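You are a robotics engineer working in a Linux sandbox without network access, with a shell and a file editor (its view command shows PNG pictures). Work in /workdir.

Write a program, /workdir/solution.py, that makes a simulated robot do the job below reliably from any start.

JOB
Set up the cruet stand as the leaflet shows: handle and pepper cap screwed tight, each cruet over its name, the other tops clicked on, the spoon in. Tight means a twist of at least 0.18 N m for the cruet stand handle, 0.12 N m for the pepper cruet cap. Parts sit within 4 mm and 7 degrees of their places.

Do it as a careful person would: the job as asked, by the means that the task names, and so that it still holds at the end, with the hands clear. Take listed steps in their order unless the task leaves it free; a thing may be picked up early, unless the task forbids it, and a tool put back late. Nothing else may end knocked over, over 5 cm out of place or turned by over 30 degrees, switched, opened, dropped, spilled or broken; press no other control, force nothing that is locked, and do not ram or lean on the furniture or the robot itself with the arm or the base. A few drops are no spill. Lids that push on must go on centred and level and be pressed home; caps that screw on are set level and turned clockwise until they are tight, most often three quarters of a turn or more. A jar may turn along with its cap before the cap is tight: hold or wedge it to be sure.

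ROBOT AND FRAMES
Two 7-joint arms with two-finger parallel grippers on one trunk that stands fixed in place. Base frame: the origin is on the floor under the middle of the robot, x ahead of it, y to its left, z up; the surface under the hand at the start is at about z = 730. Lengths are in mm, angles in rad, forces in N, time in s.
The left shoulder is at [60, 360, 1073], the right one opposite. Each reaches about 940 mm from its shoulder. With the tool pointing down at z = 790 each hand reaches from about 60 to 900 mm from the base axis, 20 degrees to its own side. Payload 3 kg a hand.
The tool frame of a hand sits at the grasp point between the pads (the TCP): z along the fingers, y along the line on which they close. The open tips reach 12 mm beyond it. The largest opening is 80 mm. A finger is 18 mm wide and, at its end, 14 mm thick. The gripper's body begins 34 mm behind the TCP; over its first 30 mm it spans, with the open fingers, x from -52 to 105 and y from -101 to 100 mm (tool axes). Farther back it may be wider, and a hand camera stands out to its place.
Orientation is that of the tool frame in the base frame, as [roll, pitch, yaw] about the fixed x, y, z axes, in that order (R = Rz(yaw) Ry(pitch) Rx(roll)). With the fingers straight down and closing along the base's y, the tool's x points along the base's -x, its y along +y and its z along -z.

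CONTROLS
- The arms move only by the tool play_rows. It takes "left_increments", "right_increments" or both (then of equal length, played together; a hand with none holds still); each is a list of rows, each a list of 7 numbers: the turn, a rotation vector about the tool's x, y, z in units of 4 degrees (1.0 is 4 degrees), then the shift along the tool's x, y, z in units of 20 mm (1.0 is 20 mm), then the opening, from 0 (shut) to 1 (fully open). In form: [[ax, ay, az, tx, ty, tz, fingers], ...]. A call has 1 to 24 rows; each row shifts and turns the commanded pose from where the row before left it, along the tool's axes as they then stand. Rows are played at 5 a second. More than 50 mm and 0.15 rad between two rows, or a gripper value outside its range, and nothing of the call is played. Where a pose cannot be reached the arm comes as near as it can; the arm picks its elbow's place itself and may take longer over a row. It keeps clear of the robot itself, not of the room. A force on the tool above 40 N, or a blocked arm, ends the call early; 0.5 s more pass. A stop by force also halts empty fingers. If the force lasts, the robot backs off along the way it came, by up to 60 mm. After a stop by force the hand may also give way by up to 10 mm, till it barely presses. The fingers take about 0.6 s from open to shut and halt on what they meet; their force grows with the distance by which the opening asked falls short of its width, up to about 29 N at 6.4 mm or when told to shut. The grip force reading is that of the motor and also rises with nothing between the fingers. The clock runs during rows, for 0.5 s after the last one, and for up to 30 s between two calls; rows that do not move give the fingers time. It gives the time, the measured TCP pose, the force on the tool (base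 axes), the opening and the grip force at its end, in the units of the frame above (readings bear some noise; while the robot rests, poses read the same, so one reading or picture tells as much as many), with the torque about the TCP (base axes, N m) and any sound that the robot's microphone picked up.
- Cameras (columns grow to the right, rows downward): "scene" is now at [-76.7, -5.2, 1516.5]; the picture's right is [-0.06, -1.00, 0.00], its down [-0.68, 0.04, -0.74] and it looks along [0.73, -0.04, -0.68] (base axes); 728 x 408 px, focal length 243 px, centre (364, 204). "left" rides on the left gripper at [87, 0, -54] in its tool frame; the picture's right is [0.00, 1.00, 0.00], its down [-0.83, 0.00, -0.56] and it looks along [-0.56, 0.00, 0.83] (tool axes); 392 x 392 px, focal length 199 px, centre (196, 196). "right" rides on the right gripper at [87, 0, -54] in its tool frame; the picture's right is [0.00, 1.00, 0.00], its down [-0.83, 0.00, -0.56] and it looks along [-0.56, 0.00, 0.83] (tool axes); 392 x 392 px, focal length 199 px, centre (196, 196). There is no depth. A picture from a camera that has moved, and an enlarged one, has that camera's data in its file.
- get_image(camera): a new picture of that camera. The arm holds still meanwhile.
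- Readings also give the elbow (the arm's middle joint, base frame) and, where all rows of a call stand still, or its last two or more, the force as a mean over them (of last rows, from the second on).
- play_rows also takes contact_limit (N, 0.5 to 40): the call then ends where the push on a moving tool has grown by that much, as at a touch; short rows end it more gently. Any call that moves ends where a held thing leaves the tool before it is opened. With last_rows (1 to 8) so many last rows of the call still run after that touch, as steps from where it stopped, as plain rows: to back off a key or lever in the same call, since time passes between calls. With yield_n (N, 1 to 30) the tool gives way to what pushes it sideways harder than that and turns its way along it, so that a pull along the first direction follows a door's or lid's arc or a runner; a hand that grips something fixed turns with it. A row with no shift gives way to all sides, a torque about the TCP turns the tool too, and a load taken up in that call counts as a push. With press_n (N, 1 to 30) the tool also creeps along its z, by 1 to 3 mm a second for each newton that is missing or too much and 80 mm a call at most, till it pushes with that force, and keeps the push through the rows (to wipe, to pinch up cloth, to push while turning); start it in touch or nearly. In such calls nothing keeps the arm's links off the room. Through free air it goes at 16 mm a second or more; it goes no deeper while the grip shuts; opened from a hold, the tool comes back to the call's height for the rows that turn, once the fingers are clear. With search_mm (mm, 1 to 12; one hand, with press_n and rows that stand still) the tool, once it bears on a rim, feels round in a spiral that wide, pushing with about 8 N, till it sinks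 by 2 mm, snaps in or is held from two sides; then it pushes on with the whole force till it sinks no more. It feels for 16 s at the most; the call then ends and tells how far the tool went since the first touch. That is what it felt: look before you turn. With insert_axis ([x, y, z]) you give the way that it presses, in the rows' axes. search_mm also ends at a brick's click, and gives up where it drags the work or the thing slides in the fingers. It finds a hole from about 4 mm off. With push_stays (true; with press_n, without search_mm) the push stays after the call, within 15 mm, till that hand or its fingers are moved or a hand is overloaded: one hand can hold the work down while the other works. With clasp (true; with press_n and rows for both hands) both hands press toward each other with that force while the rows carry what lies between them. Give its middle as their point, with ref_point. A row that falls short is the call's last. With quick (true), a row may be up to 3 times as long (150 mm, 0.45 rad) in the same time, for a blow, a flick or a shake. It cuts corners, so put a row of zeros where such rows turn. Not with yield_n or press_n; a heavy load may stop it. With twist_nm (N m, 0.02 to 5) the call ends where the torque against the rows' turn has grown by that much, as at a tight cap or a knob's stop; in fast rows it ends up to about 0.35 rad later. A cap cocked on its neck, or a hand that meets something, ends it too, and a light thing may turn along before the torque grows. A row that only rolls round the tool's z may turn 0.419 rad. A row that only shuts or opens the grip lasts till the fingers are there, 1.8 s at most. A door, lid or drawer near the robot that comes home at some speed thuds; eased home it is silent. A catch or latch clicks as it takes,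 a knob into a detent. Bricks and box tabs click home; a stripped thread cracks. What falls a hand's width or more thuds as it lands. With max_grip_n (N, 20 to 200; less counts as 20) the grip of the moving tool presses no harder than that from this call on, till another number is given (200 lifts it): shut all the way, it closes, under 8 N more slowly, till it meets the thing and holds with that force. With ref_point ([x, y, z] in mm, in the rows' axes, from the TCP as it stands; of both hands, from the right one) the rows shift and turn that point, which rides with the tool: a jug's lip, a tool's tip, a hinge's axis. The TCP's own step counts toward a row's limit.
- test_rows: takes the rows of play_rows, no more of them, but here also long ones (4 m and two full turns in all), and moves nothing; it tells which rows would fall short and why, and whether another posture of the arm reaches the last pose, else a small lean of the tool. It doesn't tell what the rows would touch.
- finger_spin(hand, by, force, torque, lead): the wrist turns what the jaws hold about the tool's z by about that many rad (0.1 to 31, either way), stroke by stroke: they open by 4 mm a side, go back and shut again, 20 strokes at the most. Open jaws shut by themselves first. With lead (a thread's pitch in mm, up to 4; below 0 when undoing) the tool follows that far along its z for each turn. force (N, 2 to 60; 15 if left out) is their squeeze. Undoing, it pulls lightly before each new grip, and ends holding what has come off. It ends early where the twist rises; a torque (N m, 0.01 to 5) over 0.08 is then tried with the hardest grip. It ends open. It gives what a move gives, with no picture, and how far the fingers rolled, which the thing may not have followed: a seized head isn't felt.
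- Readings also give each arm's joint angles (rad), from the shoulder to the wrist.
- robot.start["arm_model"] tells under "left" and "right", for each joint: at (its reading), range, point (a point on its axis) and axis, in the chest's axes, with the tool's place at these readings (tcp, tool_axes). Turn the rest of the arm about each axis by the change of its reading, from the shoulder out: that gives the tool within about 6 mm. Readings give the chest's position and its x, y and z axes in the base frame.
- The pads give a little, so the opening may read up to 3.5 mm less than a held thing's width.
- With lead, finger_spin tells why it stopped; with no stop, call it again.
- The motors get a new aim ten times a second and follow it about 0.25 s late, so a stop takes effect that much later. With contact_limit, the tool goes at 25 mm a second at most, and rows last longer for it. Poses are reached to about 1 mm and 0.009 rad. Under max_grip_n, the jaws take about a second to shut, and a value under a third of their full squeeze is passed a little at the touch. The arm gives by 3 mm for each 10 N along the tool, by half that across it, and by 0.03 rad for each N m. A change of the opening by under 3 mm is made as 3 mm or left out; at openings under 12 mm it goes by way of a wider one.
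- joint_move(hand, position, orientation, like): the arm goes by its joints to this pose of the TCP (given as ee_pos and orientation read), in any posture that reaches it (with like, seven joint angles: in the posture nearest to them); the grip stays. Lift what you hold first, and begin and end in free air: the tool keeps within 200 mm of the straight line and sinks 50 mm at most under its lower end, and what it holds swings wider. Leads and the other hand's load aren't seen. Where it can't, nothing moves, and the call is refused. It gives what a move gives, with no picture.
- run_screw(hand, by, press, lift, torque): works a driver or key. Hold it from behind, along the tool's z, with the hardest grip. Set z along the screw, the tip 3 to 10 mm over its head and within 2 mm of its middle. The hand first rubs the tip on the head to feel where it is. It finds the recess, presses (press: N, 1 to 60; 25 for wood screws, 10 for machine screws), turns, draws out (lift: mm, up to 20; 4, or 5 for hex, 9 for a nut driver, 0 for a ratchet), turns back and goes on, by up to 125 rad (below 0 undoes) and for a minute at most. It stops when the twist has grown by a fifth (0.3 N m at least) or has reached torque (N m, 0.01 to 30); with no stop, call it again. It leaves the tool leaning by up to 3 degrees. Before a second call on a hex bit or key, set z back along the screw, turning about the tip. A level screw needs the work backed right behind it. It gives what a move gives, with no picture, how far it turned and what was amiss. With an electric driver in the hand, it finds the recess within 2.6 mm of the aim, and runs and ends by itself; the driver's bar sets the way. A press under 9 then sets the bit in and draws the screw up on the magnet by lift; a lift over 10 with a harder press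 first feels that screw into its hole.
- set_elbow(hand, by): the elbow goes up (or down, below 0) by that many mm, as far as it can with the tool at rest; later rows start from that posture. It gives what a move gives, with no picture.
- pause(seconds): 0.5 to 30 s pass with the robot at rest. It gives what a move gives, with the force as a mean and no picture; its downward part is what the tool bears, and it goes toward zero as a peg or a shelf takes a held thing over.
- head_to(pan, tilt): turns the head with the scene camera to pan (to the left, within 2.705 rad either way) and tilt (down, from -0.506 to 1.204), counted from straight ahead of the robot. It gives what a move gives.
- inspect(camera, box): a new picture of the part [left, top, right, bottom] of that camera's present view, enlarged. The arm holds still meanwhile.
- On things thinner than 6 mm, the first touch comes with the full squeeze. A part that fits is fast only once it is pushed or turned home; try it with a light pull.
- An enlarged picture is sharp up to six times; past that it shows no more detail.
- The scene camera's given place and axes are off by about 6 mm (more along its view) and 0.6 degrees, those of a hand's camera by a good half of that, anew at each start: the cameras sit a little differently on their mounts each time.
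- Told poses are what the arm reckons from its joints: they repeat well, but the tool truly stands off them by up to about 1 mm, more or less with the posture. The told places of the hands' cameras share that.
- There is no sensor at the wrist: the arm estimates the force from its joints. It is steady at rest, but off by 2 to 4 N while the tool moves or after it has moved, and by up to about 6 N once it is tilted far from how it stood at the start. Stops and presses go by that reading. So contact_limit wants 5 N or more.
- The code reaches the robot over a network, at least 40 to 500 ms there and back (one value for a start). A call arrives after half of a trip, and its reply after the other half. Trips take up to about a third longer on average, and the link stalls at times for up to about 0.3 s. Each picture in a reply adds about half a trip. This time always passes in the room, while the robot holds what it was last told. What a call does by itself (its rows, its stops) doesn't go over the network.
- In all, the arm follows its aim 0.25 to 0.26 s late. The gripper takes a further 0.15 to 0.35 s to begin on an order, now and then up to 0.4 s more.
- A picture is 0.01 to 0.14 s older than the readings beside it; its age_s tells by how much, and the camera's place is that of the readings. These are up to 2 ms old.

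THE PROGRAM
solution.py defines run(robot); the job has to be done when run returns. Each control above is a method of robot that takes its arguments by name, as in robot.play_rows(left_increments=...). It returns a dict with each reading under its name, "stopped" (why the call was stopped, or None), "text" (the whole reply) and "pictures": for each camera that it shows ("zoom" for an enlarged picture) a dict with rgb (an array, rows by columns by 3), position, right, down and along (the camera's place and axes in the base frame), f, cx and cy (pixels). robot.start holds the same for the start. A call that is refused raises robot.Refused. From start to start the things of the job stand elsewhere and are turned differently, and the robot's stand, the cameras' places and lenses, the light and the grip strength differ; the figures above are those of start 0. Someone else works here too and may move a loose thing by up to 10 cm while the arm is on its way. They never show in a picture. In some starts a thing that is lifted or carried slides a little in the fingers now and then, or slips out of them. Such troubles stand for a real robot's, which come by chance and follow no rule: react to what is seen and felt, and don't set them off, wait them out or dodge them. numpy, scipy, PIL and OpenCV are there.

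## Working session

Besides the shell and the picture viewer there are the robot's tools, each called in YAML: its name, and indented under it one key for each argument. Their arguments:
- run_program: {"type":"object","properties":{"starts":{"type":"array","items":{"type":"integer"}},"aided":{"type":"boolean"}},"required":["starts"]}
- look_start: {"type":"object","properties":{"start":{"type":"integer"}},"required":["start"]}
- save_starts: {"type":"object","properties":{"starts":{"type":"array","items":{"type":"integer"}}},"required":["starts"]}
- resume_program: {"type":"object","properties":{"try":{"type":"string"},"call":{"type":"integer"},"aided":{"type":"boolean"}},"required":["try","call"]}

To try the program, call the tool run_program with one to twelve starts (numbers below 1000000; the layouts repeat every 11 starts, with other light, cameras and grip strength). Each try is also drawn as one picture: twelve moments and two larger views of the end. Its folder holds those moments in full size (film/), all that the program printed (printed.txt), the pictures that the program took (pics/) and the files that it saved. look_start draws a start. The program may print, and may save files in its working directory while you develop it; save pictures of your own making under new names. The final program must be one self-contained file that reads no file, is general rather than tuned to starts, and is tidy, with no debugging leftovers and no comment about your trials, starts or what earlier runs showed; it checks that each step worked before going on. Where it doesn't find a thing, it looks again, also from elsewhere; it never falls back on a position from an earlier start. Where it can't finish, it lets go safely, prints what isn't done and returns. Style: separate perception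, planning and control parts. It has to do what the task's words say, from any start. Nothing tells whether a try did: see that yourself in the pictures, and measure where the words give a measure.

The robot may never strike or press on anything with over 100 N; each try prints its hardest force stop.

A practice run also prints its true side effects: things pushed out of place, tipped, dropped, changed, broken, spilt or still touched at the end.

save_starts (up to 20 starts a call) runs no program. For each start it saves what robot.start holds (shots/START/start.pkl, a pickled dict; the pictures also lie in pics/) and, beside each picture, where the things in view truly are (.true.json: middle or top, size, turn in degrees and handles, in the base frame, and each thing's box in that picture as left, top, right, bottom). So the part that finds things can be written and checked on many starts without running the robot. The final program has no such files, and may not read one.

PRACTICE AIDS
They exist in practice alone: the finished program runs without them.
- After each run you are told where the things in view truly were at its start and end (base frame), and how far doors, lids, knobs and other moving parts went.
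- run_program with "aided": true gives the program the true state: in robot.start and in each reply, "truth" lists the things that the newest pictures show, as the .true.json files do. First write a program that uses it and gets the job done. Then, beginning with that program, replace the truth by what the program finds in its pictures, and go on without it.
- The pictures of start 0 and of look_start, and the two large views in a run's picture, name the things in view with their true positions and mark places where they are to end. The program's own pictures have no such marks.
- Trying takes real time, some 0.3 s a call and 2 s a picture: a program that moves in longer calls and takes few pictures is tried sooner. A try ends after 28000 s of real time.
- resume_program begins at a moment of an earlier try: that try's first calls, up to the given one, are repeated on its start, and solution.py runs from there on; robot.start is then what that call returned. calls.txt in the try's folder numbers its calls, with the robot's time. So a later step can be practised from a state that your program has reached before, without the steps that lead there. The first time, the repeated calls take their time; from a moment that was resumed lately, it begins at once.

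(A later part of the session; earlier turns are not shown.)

```bash
cd /workdir && cat src/c_perception.py
```

```text
# =============================================================================
# Perception
# =============================================================================

CREAM_LEVEL = np.array([215.0, 208.0, 190.0])
# How the hues look once the cream name disc reads CREAM_LEVEL: the mean and the spread of the
# logarithms of red over green and of green over blue.  Steel stands for all greys.
HUES = [(YELLOW, 0.18, 0.08, 1.20, 0.30), (YELLOW, 0.12, 0.08, 0.72, 0.13),
        (RED, 1.10, 0.35, 0.09, 0.09), (RED, 0.42, 0.15, 0.11, 0.07),
        (STEEL, 0.03, 0.06, 0.11, 0.085), (BLUE, -0.22, 0.15, -0.47, 0.18),
        (WOOD, 0.25, 0.06, 0.38, 0.06), (WOOD, 0.42, 0.09, 0.52, 0.09),
        (BAIZE, -0.37, 0.13, 0.28, 0.08)]


def colour_shares(rgb):
    """How well each pixel goes with each colour.

    Brightness tells the greys apart, and yellow from the glow that it casts.
    """
    r, g, b = np.moveaxis(np.log(rgb + np.float32(12)), -1, 0)
    shares = np.zeros((CLEAR + 1,) + r.shape, np.float32)
    for colour, warm, warm_spread, yellow, yellow_spread in HUES:
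        off = ((r - g - warm) / warm_spread) ** 2 + ((g - b - yellow) / yellow_spread) ** 2
        shares[colour] += (1 + off / 6) ** -4
    shares /= shares.sum(0)
    light = (r + g + b) / 3
    shares[YELLOW] *= np.interp(light, (3.6, 4.3), (0, 1))
    shares[JET] = (shares[STEEL] + shares[WOOD]) * np.interp(light, (3.8, 4.3), (1, 0))
    shares[BLACK] = shares[STEEL] * np.interp(light, (2.75, 3.15, 4.6, 5.1), (0, 1, 1, 0))
    shares[GREY] = shares[STEEL] * np.interp(light, (2.75, 3.15, 5.2, 5.5), (0, 1, 1, 0))
    shares[[STEEL, CREAM]] = shares[STEEL] * np.interp(light, (3.7, 4.5), (0, 1))
    return np.moveaxis(shares, 0, -1)


def sample(image, pixels):
    flat = pixels.reshape(-1, pixels.shape[-2], 2).astype(np.float32) - 0.5
    found = cv2.remap(image, flat, None, cv2.INTER_LINEAR, borderMode=cv2.BORDER_REPLICATE)
    return found.reshape(pixels.shape[:-1] + image.shape[2:])


def told_pose(picture):
    axes = np.stack([picture["right"], picture["down"], picture["along"]], 1)
    return pose_of(Rotation.from_matrix(axes).as_matrix(), picture["position"])


class Camera:
    """A hand's camera: its told place on the tool, how far that is off, and its colour gains."""

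    def __init__(self, picture, tool):
        self.mount = inverse(tool) @ told_pose(picture)
        self.f, self.size = picture["f"], len(picture["rgb"])
        self.error, self.gain = np.eye(4), np.ones(3, np.float32)


Edges = namedtuple("Edges", "point normal offset weight length")


class View:
    """One picture of a hand's camera."""

    def __init__(self, camera, picture, tool, opening, load=None):
        self.camera, self.tool, self.riders = camera, tool, gripper_bodies(tool, opening)
        if load:
            self.riders.append(Body(load.shape, tool @ load.pose))
        self.told, self.f = told_pose(picture), picture["f"]
        self.centre = np.array([picture["cx"], picture["cy"]])
        self.rgb = cv2.GaussianBlur(np.asarray(picture["rgb"], np.float32), None, 0.7)
        self.size, self.shares, self.masks = np.array(self.rgb.shape[1::-1]), None, {}

    @property
    def pose(self):
        return self.told @ self.camera.error

    def project(self, points):
        """The pixels of points, and how many pixels a millimetre takes there."""
        local = carry(inverse(self.pose), points)
        scale = self.f / np.maximum(local[..., 2:], 1)
        return local[..., :2] * scale + self.centre, scale[..., 0]

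    def shows(self, points, border=3):
        pixels, _ = self.project(points)
        return ((pixels > border) & (pixels < self.size - border)).all(-1)

    def meets(self, body, rays, limit, margin):
        eye = carry(inverse(body.pose), self.pose[:3, 3])
        return body.shape.blocks(eye, rays @ body.pose[:3, :3], limit, margin)

    def colour_map(self, bodies):
        """The colours' shares, all zero beyond the picture and where known things are."""
        if self.shares is None:
            self.shares = (colour_shares(self.rgb * self.camera.gain) * 255).astype(np.uint8)
            self.shares[..., CLEAR] = 255
        cells = np.stack(np.meshgrid(*(np.arange(2, n, 4) for n in self.size)), -1)
        rays = unit(np.dstack([(cells - self.centre) / self.f, np.ones(cells.shape[:2])]))
        rays, free = rays.reshape(-1, 3) @ self.pose[:3, :3].T, True
        for body in self.riders + bodies:
            key = body.shape, body.pose.tobytes()
            if key not in self.masks:
                self.masks[key] = self.meets(body, rays, np.inf, 1.0)
            free = free & ~self.masks[key]
        free = cv2.resize(free.reshape(cells.shape[:2]).astype(np.uint8), tuple(self.size))
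        return np.pad(self.shares * free[..., None], ((1, 1), (1, 1), (0, 0)))

    def visible_outline(self, body, bodies):
        lines = body.shape.outline(carry(inverse(body.pose), self.pose[:3, 3]), body.pose[2, :3])
        points = carry(body.pose, lines.point)
        rays = points - self.pose[:3, 3]
        seen = self.shows(points)
        for other in [rider for rider in self.riders if rider.shape is not body.shape] + bodies:
            seen &= ~self.meets(other, unit(rays), np.linalg.norm(rays, axis=1) - 2.5, 0.7)
        return selected(lines, seen)

    def edges(self, lines, pose, reach):
        """For each outline point, the best edge in the picture within a reach of it."""
        points, normals = carry(pose, lines.point), lines.outward @ pose[:3, :3].T
        pixels, scale = self.project(points)
        across = (self.project(points + normals)[0] - pixels)[:, None]
        pixel = 1 / scale[:, None]
        step = np.maximum(reach / 12, 0.35 * pixel)
        offsets = step * np.arange(-13, 14)
        fine, wide = np.maximum(step, 0.8 * pixel), np.maximum(step + 1.7 * pixel, 0.7)
        inner, before, after, outer = sample(self.rgb, pixels[:, None] + across * np.stack(
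            [offsets + side for side in (-wide, -fine, fine, wide)])[..., None]) * self.camera.gain
        slope = np.linalg.norm(after - before, axis=-1)
        contrast = np.linalg.norm(outer - inner, axis=-1) / (30 + (outer + inner).mean(-1) / 2)
        rows = np.arange(len(points))
        shares = colour_shares(np.stack([inner, outer]))
        within, without = shares[:, rows, :, lines.inside].swapaxes(0, 1)
        plain = lines.inside[:, None] == CLEAR
        agreement = np.where(plain, 0.8, 0.1 + 0.3 * within + 0.6 * np.maximum(within - without, 0))
        merit = (agreement * contrast ** 2 / (contrast ** 2 + 0.15 ** 2))[:, 1:-1]
        merit *= (slope[:, 1:-1] >= slope[:, :-2]) & (slope[:, 1:-1] > slope[:, 2:])
        best = (merit * np.exp(-(offsets[:, 1:-1] / (reach + pixel)) ** 2)).argmax(1)
        a, b, c = (slope[rows, best + k] for k in range(3))
        peak = np.clip((a - c) / (2 * (a + c - 2 * b) - 1e-6), -0.5, 0.5)
        return Edges(points, normals, step[:, 0] * (best - 12 + peak), merit[rows, best],
                     lines.length * np.where(plain[:, 0], 0.35, 1))

    def noise(self, point):
        """How far an edge near a point may lie off for the picture's own reasons."""
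        return 0.15 + (0.5 + 0.0012 * self.f) / self.project(point)[1]


def twist_rows(edges, about):
    """How edges move along their normals for a shift (mm) and a turn (degrees) about a point."""
    return np.hstack([edges.normal, np.radians(np.cross(edges.point - about, edges.normal))])


def twisted(twist, about):
    size = np.linalg.norm(twist[3:])
    return shift(twist[:3]) @ turn(twist[3:] / (size + 1e-12), size, about)


def trust(edges, residual, tolerance):
    return edges.weight * edges.length / (1 + (residual / tolerance) ** 2) ** 2


Fit = namedtuple("Fit", "pose support seen")
LOOSE = (20, 20, 20, 25, 25, 25)
LEVEL = (20, 20, 1e-3, 1e-4, 1e-4, 25)
IN_HAND, SLIDING = (0.8, 0.7, 0.8, 0.4, 0.8, 0.4), (3, 0.7, 3, 0.7, 5, 0.7)
SEATED, UNSURE = (0.6, 0.6, 0.3, 0.5, 0.5, 0.5), (1.5, 1.5, 2, 2, 2, 2)
FAR, NEAR = (6, 4, 2.5, 1.5, 1), (2.5, 1.5, 1)
NOTHING = Fit(None, 0, 0)
LEAST_SUPPORT, STAND_SUPPORT, STRAY_SUPPORT, PLAIN_SUPPORT = 0.2, 0.32, 0.4, 0.5
CLEAR_EVIDENCE, SOME_EVIDENCE = 1.35, 1.15
FLOORS = np.array([0, 6, 12, 17])


def fit(body, views, bodies, spread=LOOSE, reaches=FAR, axes=np.eye(3), about=None):
    """Moves a body till its outline lies on the pictures' edges.

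    `spread` tells how far it may shift along and turn about the given axes.  The result's
    support is the part of the visible outline that has an edge; `seen` is that outline's length.
    """
    shape, pose = body
    about = carry(pose, shape.centre) if about is None else about
    prior = np.zeros((8, 7))
    prior[:6, :6] = np.kron(np.eye(2), axes.T) / np.reshape(spread, (6, 1))
    prior[6, 6] = 1 / shape.vagueness
    prior[7, 3:6] = pose[:3, 2] * 10 * shape.is_round
    state, support, seen = np.zeros(7), 0, 0
    for reach in reaches:
        found = [(view, view.visible_outline(Body(shape, pose), bodies)) for view in views
                 if view.shows(about, -shape.radius * view.project(about)[1])]
        found = [(view.edges(lines, pose, reach), view.noise(about))
                 for view, lines in found if len(lines.point)]
        if not found:
            return Fit(body.pose, 0, 0)
        edges = joined([edges for edges, _ in found])
        noise = np.concatenate([np.full(len(e.point), noise) for e, noise in found])
        rows = np.hstack([twist_rows(edges, about + state[:3]), np.ones((len(noise), 1))])
        change = np.append(np.zeros(6), state[6])
        for _ in range(5):
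            weight = trust(edges, edges.offset - rows @ change, 0.6 * reach + noise) / noise ** 2 / 10
            known = np.append(state[:6], 0)
            change = np.linalg.solve(rows.T * weight @ rows + prior.T @ prior,
                                     rows.T * weight @ edges.offset - prior.T @ prior @ known)
        pose = twisted(change[:6], about + state[:3]) @ pose
        state, seen = known + change, edges.length.sum()
        support = trust(edges, edges.offset - rows @ change, 3 * noise).sum() / seen
    return Fit(pose, support, seen)


def rough_places(part, views, bodies, region, floors, count):
    """The poses at rest within a region that match the pictures' colours best, some for each tilt."""
    shape, grain, maps = part.shape, part.grain, [view.colour_map(bodies) for view in views]

    def read(k, pixels, moves, colour):
        """The shares of a colour and whether they are known, for each move of the pixels."""
        column, row = (np.clip(np.add.outer(*(np.clip(v[..., i], -9e3, 9e3).astype(np.int16)
                                              for v in (moves + 1, pixels + 0.5))),
                               0, maps[k].shape[1 - i] - 1) for i in (0, 1))
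        index = (row.astype(np.int32) * maps[k].shape[1] + column) * (CLEAR + 1)
        return maps[k].take(index + np.int32(colour)), maps[k].take(index + CLEAR) > 0

    def scores(group, turns):
        middle, gain, looks = group.mean(0), 0, np.zeros((len(group), len(turns)))
        for k, view in enumerate(views):
            if view.shows(middle, -shape.radius * view.project(middle)[1]):
                toward = unit(view.pose[:3, 3] - middle)
                points, outward, colours = map(
                    np.array, zip(*(shape.rough_outline(toward @ r, r[2]) for r in turns)))
                (inside, known_in), (outside, known_out) = (read(k, view.project(
                    middle + (points + side * grain * outward - part.anchor) @ turns.swapaxes(1, 2)
                )[0], view.project(group)[0] - view.project(middle)[0], colours)
                    for side in (-1.6, 2.2))
                known = known_in & known_out
                gain += (known * (inside.astype(np.int16) - outside)).mean(-1) / 255
                looks += known.mean(-1)
        return gain / (looks + 0.5)

    grid = np.stack(np.meshgrid(*(np.arange(a, b, 2.0 * grain) for a, b in zip(*region)), [0]), -1)
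    kept = []
    for tilt in part.tilts:
        steps = 1 if shape.is_round and tilt % 180 == 0 else int(np.clip(1.6 * shape.radius, 24, 96))
        turns = (turn(UP, np.arange(steps) * 360 / steps) @ turn(X, tilt))[:, :3, :3]
        height = -((shape.points - part.anchor) @ turns[0, 2]).min()
        anchors = np.concatenate([grid.reshape(-1, 3) + (floor + height) * UP for floor in floors])
        if grain == 1:
            votes, looks = np.sum([read(k, np.zeros(2), view.project(anchors)[0], part.colour)
                                   for k, view in enumerate(views)], 0)
            votes = votes / 255 / (looks + 0.3)
            anchors = anchors[np.argsort(-votes)[:min((votes > 0.35).sum(), 8000)]]
        cells, found, distinct = anchors[:, :2] // (40 * np.sqrt(grain)) @ (1, 1000), [], []
        for cell in np.unique(cells):
            group = anchors[cells == cell]
            table = scores(group, turns)
            i, j = np.unravel_index(np.argsort(-table, None)[:40], table.shape)
            found += zip(table[i, j], pose_of(turns[j], group[i] - turns[j] @ part.anchor))
        for score, pose in sorted(found, key=lambda entry: -entry[0]):
            if len(distinct) < count and all(apart(shape, pose, old) > 10 * grain
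                                             for _, old in distinct):
                distinct.append((score, pose))
        kept += distinct
    least = max([0.02] + [0.4 * score for score, _ in kept])
    return [pose for score, pose in kept if score > least]


def apart(shape, a, b):
    """How far the ends of a shape's axis lie from each other in two poses."""
    ends = [(0, 0, 0), 2 * shape.centre * UP]
    return np.linalg.norm(carry(a, ends) - carry(b, ends), axis=1).max()


def middlemost(shape, poses):
    return min(poses, key=lambda pose: sum(apart(shape, pose, other) for other in poses))


def gap(body, bodies):
    """The least distance from a body to the others; below zero where it reaches into them."""
    points = carry(body.pose, body.shape.points)
    return min((shape.distance(carry(inverse(pose), points)).min() for shape, pose in bodies),
               default=np.inf)


def fit_resting(part, pose, views, bodies, board, reaches=FAR):
    """Fits a part as it usually rests on the ground, or freely if that explains clearly more."""
    shape, ground = part.shape, [Body(BOARD, board), Body(TABLE, board)]
    free = fit(Body(shape, pose), views, bodies, LOOSE, reaches)
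    fits = [free._replace(support=free.support * 0.8 - 0.01 * abs(
        gap(Body(shape, free.pose), bodies + ground)))]
    for start in (free.pose, pose):
        axis, centre = start[:3, 2], carry(start, shape.centre)
        tilt = min(part.tilts, key=lambda usual: abs(usual - angle_between(axis, UP)))
        level = turn(UP, heading(np.cross(UP, axis) if tilt % 180 else start[:3, 0])) @ turn(X, tilt)
        level = lowered(shape, placed(level, centre - carry(level, shape.centre)),
                        floor_under(centre, board))
        rest = fit(Body(shape, level), views, bodies, LEVEL, reaches[1:])
        if gap(Body(shape, rest.pose), bodies + ground) > -2:
            fits.append(rest._replace(support=rest.support * (1 if tilt == part.tilts[0] else 0.9)))
            if rest.support > fits[0].support:
                break
    return max(fits, key=merit)


def floor_under(point, board):
    """The height of the board's or the table's top at a point."""
    on_board = (np.abs(carry(inverse(board), point)[:2]) < BOARD.solids[0].half[:2]).all()
    return board[2, 3] + BOARD_THICKNESS * on_board


def merit(found):
    return found.support * found.seen ** 0.3


def balance(camera, view, base):
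    """Sets a camera's colour gains from the cream name disc."""
    _, i, j = NAMES["mustard cruet"]
    ring = Turned.spun([12, PLATE], np.arange(40) * np.pi / 20) + (i * PITCH, j * PITCH, 0)
    camera.gain = (CREAM_LEVEL / np.percentile(
        sample(view.rgb, view.project(carry(base, ring))[0]), 65, 0)).astype(np.float32)


def calibrate(camera, views, base):
    """Fits a camera's mount and the base's pose to pictures of the names from several sides.

    Gives the base's pose, and whether all the pictures agree with it.
    """
    prior = np.diag(1 / np.array([50, 50, 6, 1e-4, 1e-4, 20, 4, 4, 4, 0.5, 0.5, 0.5]) ** 2)
    camera.error, state = np.eye(4), np.zeros(12)
    for reach in (12, 8, 5, 3, 2, 1.5, 1):
        found, rows = [], []
        for view in views:
            lines = view.visible_outline(Body(BASE, base), [])
            found.append(view.edges(selected(lines, lines.inside != STEEL), base, reach))
            rows.append(np.hstack([twist_rows(found[-1], base[:3, 3]), -twist_rows(
                found[-1], view.pose[:3, 3]) @ np.kron(np.eye(2), view.pose[:3, :3])]))
        edges, rows, change = joined(found), np.vstack(rows), np.zeros(12)
        for _ in range(4):
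            weight = trust(edges, edges.offset - rows @ change, reach + 0.5) / 2
            change = np.linalg.solve(rows.T * weight @ rows + prior,
                                     rows.T * weight @ edges.offset - prior @ state)
        base = twisted(change[:6], base[:3, 3]) @ base
        camera.error, state = camera.error @ twisted(change[6:], np.zeros(3)), state + change
    fits = [fit(Body(BASE, base), [view], [], LEVEL, FAR) for view in views]
    return base, all(apart(BASE, one.pose, base) < 3 and one.support > 0.3 for one in fits)


def find_large(name, views, bodies, region, floor):
    """The best fit of the base, the board or the leaflet, which all stand level."""
    part = PARTS[name]
    return max((fit(Body(part.shape, pose), views, bodies, LEVEL, (20, 10) * (part.grain > 1) + FAR)
                for pose in rough_places(part, views, bodies, region, [floor], 3)),
               key=merit, default=NOTHING)


def square(centre, reach):
    return centre[:2] - reach, centre[:2] + reach


# grip: the part's pose in the tool frame.  fits: all such poses found since it was taken, or last slid.
Held = namedtuple("Held", "name hand width grip fits")


class Scene:
    """What is known of where the things are."""

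    def __init__(self):
        self.parts, self.poses, self.held = dict(PARTS), {}, None
        self.on_stand, self.supports, self.best_supports = ["base"], {}, Counter()

    def body(self, name):
        return Body(self.parts[name].shape, self.poses[name])

    def centre(self, name):
        return carry(self.poses[name], self.parts[name].shape.centre)

    def load(self, hand):
        """What a hand holds, in its tool frame."""
        held = self.held
        return Body(self.parts[held.name].shape, held.grip) if held and held.hand == hand else None

    def loose(self):
        return [name for name in self.poses if self.parts[name].host and name not in self.on_stand]

    def fixed(self, *shapes):
        return [Body(shape, self.poses["board"]) for shape in shapes if "board" in self.poses]

    def things(self, *without):
        """Everything that rests on the board or the table."""
        without += ("board", self.held and self.held.name)
        return self.fixed(HOLDERS) + [self.body(name) for name in self.poses if name not in without]

    def obstacles(self, *without):
        return self.things(*without) + self.fixed(BOARD, TABLE)

    def seat(self, name):
        part = self.parts[name]
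        return self.poses[part.host] @ part.seat

    def hold(self, name, hand, width, grip):
        self.held = Held(name, hand, width, grip, [grip])

    def drop(self, tool):
        """Notes that the held part has left the hand, and so lies somewhere below."""
        name, pose = self.held.name, tool @ self.held.grip
        floor = floor_under(pose[:3, 3], self.poses["board"])
        self.poses[name], self.held = lowered(self.parts[name].shape, pose, floor), None

    def uncap(self):
        """Notes that the hand holds the pepper cap alone, and that its cruet has to be looked for."""
        name, held = "pepper cruet", self.held
        self.parts[name] = PARTS[name]
        self.poses["pepper cap"] = self.seat("pepper cap")
        self.hold("pepper cap", held.hand, held.width, held.grip @ PARTS["pepper cap"].seat)
        del self.poses[name]

    def move_stand(self, pose):
        change = pose @ inverse(self.poses["base"])
        self.poses.update({name: change @ self.poses[name] for name in self.on_stand})

    def imagined(self, slide=0 * X):
        """A copy to plan with, in which the stand has slid by so much."""
        future = copy(self)
        future.poses = dict(self.poses)
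        future.move_stand(shift(slide) @ self.poses["base"])
        return future

    def refit_board(self, views):
        board = self.poses["board"]
        self.poses["board"] = fit(assembled(board, self.fixed(BOARD, HOLDERS)), views, [], LEVEL).pose

    def standing(self, name):
        """An upright thing as it stands on the ground; the base comes with all that is on it."""
        names = self.on_stand if name == "base" else [name]
        bodies = [self.body(one) for one in names]
        shape, pose = assembled(self.poses[name], bodies) if bodies[1:] else bodies[0]
        floor = floor_under(pose[:3, 3], self.poses["board"])
        return Body(shape, raised(pose, floor - pose[2, 3])), self.things(*names)

    def track(self, name, views):
        """Fits an upright thing near its last place, and tells whether the last picture shows it there.

        Seen from the side, its height is left a little free: there an arm's own error shows most.
        """
        body, bodies = self.standing(name)
        steep = unit(views[-1].pose[:3, 3] - self.centre(name))[2]
        found = fit(body, views, bodies, (*LEVEL[:2], 2.3 - 2 * steep ** 2, *LEVEL[3:5], 1.5))
        last = fit(Body(body.shape, found.pose), views[-1:], bodies, UNSURE, NEAR)
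        moved = apart(body.shape, found.pose, body.pose) > 5
        if (found.support < (STAND_SUPPORT if moved else LEAST_SUPPORT)
                or last.support < LEAST_SUPPORT and last.seen > 0.6 * found.seen / len(views)):
            return False
        if name == "base":
            self.move_stand(found.pose)
        self.poses[name] = found.pose
        return True

    def find_stand(self, views):
        """Searches round the stand's last place for it."""
        (shape, base), bodies = self.standing("base")
        part = PARTS["base"]._replace(shape=shape, grain=2)
        starts = rough_places(part, views, bodies, square(base[:3, 3], 180), [base[2, 3]], 4)
        found = max((fit(Body(shape, pose), views, bodies, LEVEL, (10,) + FAR)
                     for pose in [base, *starts]), key=merit)
        if found.support > STAND_SUPPORT:
            self.move_stand(found.pose)
        return found.support > STAND_SUPPORT

    def search(self, part, views, bodies, region, guesses=(), leaning=False):
        """The best fit of a part at rest within a region; it may also lean on something."""
        board, searched = self.poses["board"], part._replace(tilts=part.tilts + (30, 60, 110) * leaning)
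        starts = rough_places(searched, views, bodies, region, board[2, 3] + FLOORS, 3)
        best = max((fit_resting(part, pose, views, bodies, board) for pose in [*starts, *guesses]),
                   key=merit, default=NOTHING)
        if best.support and abs(best.pose[2, 2]) < 0.7:
            ends = carry(best.pose, part.shape.coloured)
            end_for_end = turn(UP, 180, (ends.min(0) + ends.max(0)) / 2) @ best.pose
            best = max(best, fit_resting(part, end_for_end, views, bodies, board), key=merit)
        return best

    def find(self, name, views, region, leaning=False):
        """Searches a region for a loose part, and tells whether it is there."""
        found = self.search(self.parts[name], views, self.things(name), region,
                            [self.poses[name]] if name in self.poses else [], leaning)
        if found.support > LEAST_SUPPORT:
            self.poses[name], self.supports[name] = found.pose, found.support
            self.best_supports[name] = max(self.best_supports[name], found.support)
        return found.support > LEAST_SUPPORT

    def still_there(self, name, views):
        """Whether a loose part shows as well as it did, unless the pictures hardly show its place."""
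        found = fit(self.body(name), views, self.things(name), LEVEL, NEAR)
        return (found.seen < 5 * self.parts[name].shape.radius
                or found.support > 0.6 * self.supports.get(name, 0.4))

    def refit(self, name, views):
        """Refines a loose part's pose, and tells whether the last picture still shows it there."""
        part, bodies = self.parts[name], self.things(name)
        fits = (fit(self.body(name), views[-1:], bodies, *how) for how in ((UNSURE, NEAR), (LEVEL, FAR)))
        last = max((one for one in fits if apart(part.shape, one.pose, self.poses[name]) < 6),
                   key=merit, default=NOTHING)
        if last.support < max(LEAST_SUPPORT, 0.5 * self.supports.get(name, 0)):
            return False
        self.poses[name] = fit_resting(part, last.pose, views, bodies, self.poses["board"]).pose
        return True

    def looks_otherwise(self, name, views):
        """Whether another way of lying there explains the pictures clearly better."""
        part, pose, bodies = self.parts[name], self.poses[name], self.things(name)
        other = self.search(part, views, bodies, square(carry(pose, part.anchor), 30))
        return (merit(other) > 1.15 * merit(fit(self.body(name), views, bodies, UNSURE, NEAR))
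                and apart(part.shape, other.pose, pose) > 10)

    def track_host(self, name, views):
        """Fits a part that is to take another one, and tells whether it is still there."""
        there = self.track("base" if name in self.on_stand else name, views)
        if there and name in self.on_stand[1:]:
            self.poses[name] = fit(Body(self.parts[name].shape, self.seat(name)), views,
                                   self.things(name), SEATED, NEAR).pose
        return there

    def is_seated(self, name, views, tolerance, support):
        """Fits a part at its seat, and tells whether it sits there."""
        shape, seat = self.parts[name].shape, self.seat(name)
        found = fit(Body(shape, seat), views, self.things(name), UNSURE)
        if found.support < support:
            return False
        seated = apart(shape, found.pose, seat) < tolerance + 4 * shape.vagueness
        self.poses[name] = seat if seated else found.pose
        return seated

    def stray_pose(self, name, views):
        """Where a part of the stand shows better than in its place, if anywhere."""
        seated = fit(self.body(name), views, self.things(name), UNSURE)
        if seated.support > PLAIN_SUPPORT or name in (self.parts[top].host for top in self.on_stand):
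            return None
        found = self.search(self.parts[name], views, self.things(), square(self.centre(name), 250))
        shows = found.seen > 8 * self.parts[name].shape.radius
        return found.pose if shows and found.support > max(STRAY_SUPPORT, seated.support) else None

    def refit_held(self, view, evidence=CLEAR_EVIDENCE):
        """Fits the held part to a picture.

        It counts as having slid only if that fits better by a factor, and never when it is seen
        along its axis, where a slide hardly shows.
        """
        held, tool = self.held, view.tool
        shape, down = self.parts[held.name].shape, -UP + tool[2, 1] * tool[:3, 1]
        pose = tool @ held.fits[0]

        def fitted(slide, spread):
            return fit(Body(shape, shift(slide * down) @ pose), [view], [], spread, FAR,
                       tool[:3, :3], tool[:3, 3])

        best = firm = fitted(0, IN_HAND)
        sight = unit(carry(pose, shape.centre) - view.pose[:3, 3])
        for slide in range(0, 40, 8) if abs(sight @ pose[:3, 2]) < 0.92 else ():
            found = fitted(slide, SLIDING)
            if found.support > max(LEAST_SUPPORT, evidence * (1 + slide / 50) * best.support):
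                best = found
            if best.support > 0.8 * self.supports.get(held.name, 0.4) or angle_between(sight, down) < 25:
                break
        if best.support > LEAST_SUPPORT:
            fits = held.fits * (best is firm) + [inverse(tool) @ best.pose]
            self.held = held._replace(grip=middlemost(shape, fits[:-4:-1]), fits=fits)
        self.poses[held.name] = tool @ self.held.grip
        return best
```

run_program:
  starts: [154,155,156,157,158,159]
  aided: false

```text
start 154: the program ran to its end; ended at 1852 s after 1027 calls; force stops 0; side effects: none; picture: runs/050_start154/film.png
truly, at the start (base frame, mm): cruet stand base middle [741.0, -47.0, 782.0], turned -91.0 degrees; cruet ring frame middle [839.0, -381.0, 752.0], turned 88.0 degrees; oil cruet middle [793.0, 218.0, 784.0], turned -1.0 degrees; vinegar cruet middle [622.0, 205.0, 784.0], turned -77.0 degrees; pepper cruet middle [873.0, 84.0, 777.0], turned 131.0 degrees; mustard cruet middle [870.0, -26.0, 774.0], turned 7.0 degrees; mustard spoon middle [851.0, -253.0, 751.0], turned -92.0 degrees; cruet stand handle middle [665.0, -277.0, 749.0], turned 36.0 degrees; oil stopper middle [705.0, 306.0, 752.0], turned 164.0 degrees; vinegar stopper middle [765.0, 67.0, 752.0], turned -2.0 degrees; pepper cruet cap middle [753.0, -216.0, 755.0], turned 173.0 degrees; mustard cruet lid middle [603.0, -395.0, 750.0], turned -141.0 degrees; green baize board middle [741.0, -47.0, 758.0], turned -91.0 degrees
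truly, at the end (base frame, mm): cruet stand base middle [743.0, -47.0, 782.0], turned -94.0 degrees; cruet ring frame middle [743.0, -47.0, 797.0], turned 86.0 degrees; oil cruet middle [774.0, -20.0, 798.0], turned -16.0 degrees; vinegar cruet middle [712.0, -74.0, 798.0], turned -85.0 degrees; pepper cruet middle [769.0, -76.0, 791.0], turned -67.0 degrees; mustard cruet middle [717.0, -16.0, 788.0], turned 19.0 degrees; mustard spoon middle [717.0, -16.0, 822.0], turned -120.0 degrees; cruet stand handle middle [743.0, -47.0, 866.0], turned 97.0 degrees; oil stopper middle [774.0, -20.0, 847.0], turned 77.0 degrees; vinegar stopper middle [712.0, -74.0, 850.0], turned -161.0 degrees; pepper cruet cap middle [769.0, -76.0, 829.0], turned -178.0 degrees; mustard cruet lid middle [717.0, -16.0, 822.0], turned -130.0 degrees
While trying to mount the spoon: the right hand lost what it held.

start 155: the program ran to its end; ended at 1740 s after 967 calls; force stops 0; side effects: none; picture: runs/050_start155/film.png
truly, at the start (base frame, mm): cruet stand base middle [758.0, 14.0, 782.0], turned -87.0 degrees; cruet ring frame middle [876.0, -281.0, 752.0], turned -63.0 degrees; oil cruet middle [683.0, 438.0, 747.0], turned 9.0 degrees; vinegar cruet middle [754.0, 251.0, 784.0], turned 121.0 degrees; pepper cruet middle [878.0, -8.0, 777.0], turned -109.0 degrees; mustard cruet middle [886.0, 91.0, 774.0], turned 139.0 degrees; mustard spoon middle [766.0, -240.0, 751.0], turned -153.0 degrees; cruet stand handle middle [805.0, -170.0, 749.0], turned -13.0 degrees; oil stopper middle [630.0, 352.0, 752.0], turned 63.0 degrees; vinegar stopper middle [700.0, 136.0, 752.0], turned 90.0 degrees; pepper cruet cap middle [660.0, -314.0, 755.0],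 turned 96.0 degrees; mustard cruet lid middle [638.0, -153.0, 750.0], turned 84.0 degrees; green baize board middle [758.0, 14.0, 758.0], turned -87.0 degrees
truly, at the end (base frame, mm): cruet stand base middle [756.0, 13.0, 782.0], turned -90.0 degrees; cruet ring frame middle [756.0, 14.0, 797.0], turned -91.0 degrees; oil cruet middle [785.0, 43.0, 798.0], turned 106.0 degrees; vinegar cruet middle [726.0, -14.0, 798.0], turned 109.0 degrees; pepper cruet middle [784.0, -13.0, 791.0], turned -90.0 degrees; mustard cruet middle [729.0, 44.0, 788.0], turned 135.0 degrees; mustard spoon middle [728.0, 43.0, 822.0], turned 66.0 degrees; cruet stand handle middle [756.0, 13.0, 866.0], turned 99.0 degrees; oil stopper middle [785.0, 43.0, 847.0], turned 97.0 degrees; vinegar stopper middle [726.0, -14.0, 850.0], turned -172.0 degrees; pepper cruet cap middle [784.0, -13.0, 829.0], turned -8.0 degrees; mustard cruet lid middle [728.0, 44.0, 822.0], turned 99.0 degrees

start 156: the program ran to its end; ended at 2404 s after 1233 calls; force stops 0; side effects: none; picture: runs/050_start156/film.png
truly, at the start (base frame, mm): cruet stand base middle [725.0, 91.0, 782.0], turned -90.0 degrees; cruet ring frame middle [783.0, -241.0, 752.0], turned -143.0 degrees; oil cruet middle [844.0, 43.0, 784.0], turned 103.0 degrees; vinegar cruet middle [735.0, 331.0, 784.0], turned 99.0 degrees; pepper cruet middle [783.0, 421.0, 777.0], turned -152.0 degrees; mustard cruet middle [916.0, 256.0, 755.0], turned 85.0 degrees; mustard spoon middle [625.0, -69.0, 751.0], turned 53.0 degrees; cruet stand handle middle [677.0, -177.0, 749.0], turned 95.0 degrees; oil stopper middle [610.0, 251.0, 752.0], turned 103.0 degrees; vinegar stopper middle [767.0, 191.0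, 752.0], turned 171.0 degrees; pepper cruet cap middle [698.0, -96.0, 755.0], turned -156.0 degrees; mustard cruet lid middle [882.0, -68.0, 746.0], turned -102.0 degrees; green baize board middle [725.0, 91.0, 758.0], turned -90.0 degrees
truly, at the end (base frame, mm): cruet stand base middle [726.0, 90.0, 782.0], turned -91.0 degrees; cruet ring frame middle [726.0, 90.0, 797.0], turned -91.0 degrees; oil cruet middle [755.0, 119.0, 798.0], turned 39.0 degrees; vinegar cruet middle [697.0, 62.0, 798.0], turned 77.0 degrees; pepper cruet middle [755.0, 62.0, 791.0], turned -128.0 degrees; mustard cruet middle [697.0, 119.0, 788.0], turned 53.0 degrees; mustard spoon middle [697.0, 119.0, 822.0], turned 173.0 degrees; cruet stand handle middle [726.0, 90.0, 866.0], turned 96.0 degrees; oil stopper middle [755.0, 119.0, 847.0], turned 85.0 degrees; vinegar stopper middle [697.0, 62.0, 850.0], turned -139.0 degrees; pepper cruet cap middle [755.0, 62.0, 829.0], turned 101.0 degrees; mustard cruet lid middle [697.0, 119.0, 822.0], turned -147.0 degrees
While trying to mount the spoon: the spoon is no longer where it was.
While trying to mount the spoon: the right hand lost what it held.

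start 157: the program ran to its end; ended at 1834 s after 960 calls; force stops 0; side effects: none; picture: runs/050_start157/film.png
truly, at the start (base frame, mm): cruet stand base middle [745.0, 40.0, 782.0], turned -90.0 degrees; cruet ring frame middle [838.0, -301.0, 752.0], turned -107.0 degrees; oil cruet middle [763.0, 271.0, 784.0], turned 169.0 degrees; vinegar cruet middle [659.0, 330.0, 784.0], turned -105.0 degrees; pepper cruet middle [850.0, 394.0, 777.0], turned -144.0 degrees; mustard cruet middle [789.0, 341.0, 774.0], turned -179.0 degrees; mustard spoon middle [779.0, -145.0, 751.0], turned -63.0 degrees; cruet stand handle middle [901.0, -158.0, 745.0], turned 133.0 degrees; oil stopper middle [636.0, 104.0, 752.0], turned -135.0 degrees; vinegar stopper middle [701.0, 165.0, 752.0], turned -25.0 degrees; pepper cruet cap middle [719.0, -201.0, 755.0], turned 6.0 degrees; mustard cruet lid middle [718.0, -296.0, 750.0], turned 123.0 degrees; green baize board middle [745.0, 40.0, 758.0], turned -90.0 degrees
truly, at the end (base frame, mm): cruet stand base middle [746.0, 40.0, 782.0], turned -90.0 degrees; cruet ring frame middle [745.0, 40.0, 797.0], turned -89.0 degrees; oil cruet middle [773.0, 70.0, 798.0], turned 128.0 degrees; vinegar cruet middle [716.0, 11.0, 798.0], turned -158.0 degrees; pepper cruet middle [775.0, 13.0, 791.0], turned -122.0 degrees; mustard cruet middle [716.0, 67.0, 788.0], turned 157.0 degrees; mustard spoon middle [716.0, 67.0, 822.0], turned 67.0 degrees; cruet stand handle middle [746.0, 40.0, 867.0], turned 139.0 degrees; oil stopper middle [773.0, 70.0, 847.0], turned 80.0 degrees; vinegar stopper middle [716.0, 11.0, 850.0], turned -164.0 degrees; pepper cruet cap middle [775.0, 13.0, 829.0], turned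 -95.0 degrees; mustard cruet lid middle [716.0, 67.0, 822.0], turned -41.0 degrees

start 158: the program ran to its end; ended at 2165 s after 1069 calls; force stops 0; side effects: none; picture: runs/050_start158/film.png
truly, at the start (base frame, mm): cruet stand base middle [745.0, 40.0, 782.0], turned -90.0 degrees; cruet ring frame middle [816.0, -262.0, 752.0], turned 103.0 degrees; oil cruet middle [953.0, 232.0, 754.0], turned 96.0 degrees; vinegar cruet middle [682.0, 349.0, 784.0], turned 145.0 degrees; pepper cruet middle [780.0, 463.0, 749.0], turned -180.0 degrees; mustard cruet middle [797.0, 233.0, 774.0], turned 47.0 degrees; mustard spoon middle [621.0, -177.0, 751.0], turned 74.0 degrees; cruet stand handle middle [870.0, -158.0, 749.0], turned 50.0 degrees; oil stopper middle [622.0, 340.0, 752.0], turned 64.0 degrees; vinegar stopper middle [789.0, 175.0, 752.0], turned 51.0 degrees; pepper cruet cap middle [702.0, -302.0, 755.0], turned 164.0 degrees; mustard cruet lid middle [756.0, -146.0, 750.0], turned 144.0 degrees; green baize board middle [745.0, 40.0, 758.0], turned -90.0 degrees
truly, at the end (base frame, mm): cruet stand base middle [746.0, 37.0, 782.0], turned -92.0 degrees; cruet ring frame middle [746.0, 37.0, 797.0], turned 177.0 degrees; oil cruet middle [775.0, 65.0, 798.0], turned 48.0 degrees; vinegar cruet middle [716.0, 9.0, 798.0], turned 112.0 degrees; pepper cruet middle [774.0, 9.0, 791.0], turned -110.0 degrees; mustard cruet middle [719.0, 66.0, 788.0], turned 20.0 degrees; mustard spoon middle [719.0, 67.0, 822.0], turned 100.0 degrees; cruet stand handle middle [746.0, 37.0, 866.0], turned 96.0 degrees; oil stopper middle [775.0, 65.0, 847.0], turned 80.0 degrees; vinegar stopper middle [716.0, 9.0, 850.0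], turned -126.0 degrees; pepper cruet cap middle [774.0, 9.0, 829.0], turned 81.0 degrees; mustard cruet lid middle [719.0, 66.0, 822.0], turned 71.0 degrees
While trying to mount the frame: the right hand lost what it held.

start 159: the program ran to its end; ended at 1984 s after 1051 calls; force stops 0; side effects: none; picture: runs/050_start159/film.png
truly, at the start (base frame, mm): cruet stand base middle [736.0, 112.0, 782.0], turned -89.0 degrees; cruet ring frame middle [851.0, -201.0, 752.0], turned 49.0 degrees; oil cruet middle [849.0, 112.0, 784.0], turned -95.0 degrees; vinegar cruet middle [664.0, 443.0, 784.0], turned 152.0 degrees; pepper cruet middle [875.0, 393.0, 777.0], turned -122.0 degrees; mustard cruet middle [852.0, 240.0, 774.0], turned -42.0 degrees; mustard spoon middle [726.0, -219.0, 751.0], turned -131.0 degrees; cruet stand handle middle [643.0, -57.0, 749.0], turned 7.0 degrees; oil stopper middle [613.0, 178.0, 752.0], turned -160.0 degrees; vinegar stopper middle [738.0, 219.0, 752.0], turned 2.0 degrees; pepper cruet cap middle [632.0, -174.0, 755.0], turned 50.0 degrees; mustard cruet lid middle [774.0, -34.0, 750.0], turned 54.0 degrees; green baize board middle [736.0, 112.0, 758.0], turned -89.0 degrees
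truly, at the end (base frame, mm): cruet stand base middle [735.0, 112.0, 782.0], turned -91.0 degrees; cruet ring frame middle [735.0, 112.0, 797.0], turned 89.0 degrees; oil cruet middle [764.0, 141.0, 798.0], turned -106.0 degrees; vinegar cruet middle [707.0, 84.0, 798.0], turned 106.0 degrees; pepper cruet middle [763.0, 82.0, 791.0], turned -84.0 degrees; mustard cruet middle [708.0, 141.0, 788.0], turned -50.0 degrees; mustard spoon middle [709.0, 141.0, 822.0], turned 23.0 degrees; cruet stand handle middle [735.0, 112.0, 866.0], turned 99.0 degrees; oil stopper middle [764.0, 141.0, 847.0], turned 97.0 degrees; vinegar stopper middle [707.0, 84.0, 850.0], turned -112.0 degrees; pepper cruet cap middle [763.0, 82.0, 829.0], turned -36.0 degrees; mustard cruet lid middle [708.0, 141.0, 822.0], turned -66.0 degrees
```

```bash
cd /workdir; ls runs/050_start157; grep -n "twist_nm" runs/050_start157/calls.txt | cut -c1-250 | head -20; head -c 1500 runs/050_start157/calls.txt
```

```text
calls.txt
film
film.png
pics
printed.txt
solution.py
1 2.0 s play_rows
2 7.1 s joint_move
3 8.3 s pause
4 9.5 s pause
5 9.7 s inspect
6 11.6 s play_rows
7 12.8 s pause
8 13.0 s inspect
9 15.2 s play_rows
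10 20.8 s joint_move
11 21.9 s pause
12 23.1 s pause
13 23.3 s inspect
14 25.1 s play_rows
15 26.2 s pause
16 26.4 s inspect
17 33.0 s play_rows
18 35.2 s joint_move
19 36.4 s pause
20 36.6 s test_rows
21 40.5 s play_rows
22 43.4 s play_rows
23 47.2 s joint_move
24 48.4 s pause
25 48.5 s test_rows
26 51.4 s play_rows
27 52.6 s pause
28 52.8 s inspect
29 55.8 s play_rows
30 62.5 s joint_move
31 63.7 s pause
32 63.8 s test_rows
33 66.9 s play_rows
34 68.1 s pause
35 68.3 s inspect
36 71.5 s play_rows
37 77.0 s joint_move
38 78.2 s pause
39 78.4 s test_rows
40 81.3 s play_rows
41 82.5 s pause
42 82.7 s inspect
43 82.9 s test_rows
44 85.8 s play_rows
45 87.0 s pause
46 87.2 s inspect
47 87.6 s test_rows
48 91.5 s play_rows
49 92.7 s pause
50 92.8 s inspect
51 93.1 s test_rows
52 96.0 s play_rows
53 97.2 s pause
54 97.3 s inspect
55 97.6 s test_rows
56 102.9 s play_rows
57 104.1 s pause
58 104.3 s inspect
59 104.6 s test_rows
60 107.8 s play_rows
61 109.0 s pause
62 109.2 s inspect
63 114.2 s play_rows
64 120.1 s joint_move
65 121.3 s pause
66 121.5 s test_rows
67 127.0 s play_rows
68 127.8 s play_rows
69 129.0 s pause
70 129.2 s inspect
71 132.2 s play_rows
72 138.6 s joint_move
73 139.7 s pause
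74 139.9 s test_rows
75 143.1 s play_rows
76 144.3 s pause
77 144.4 s inspect
78 147.7 s play_rows
79 152.4 s joint_move
80 153.6 s pause
```

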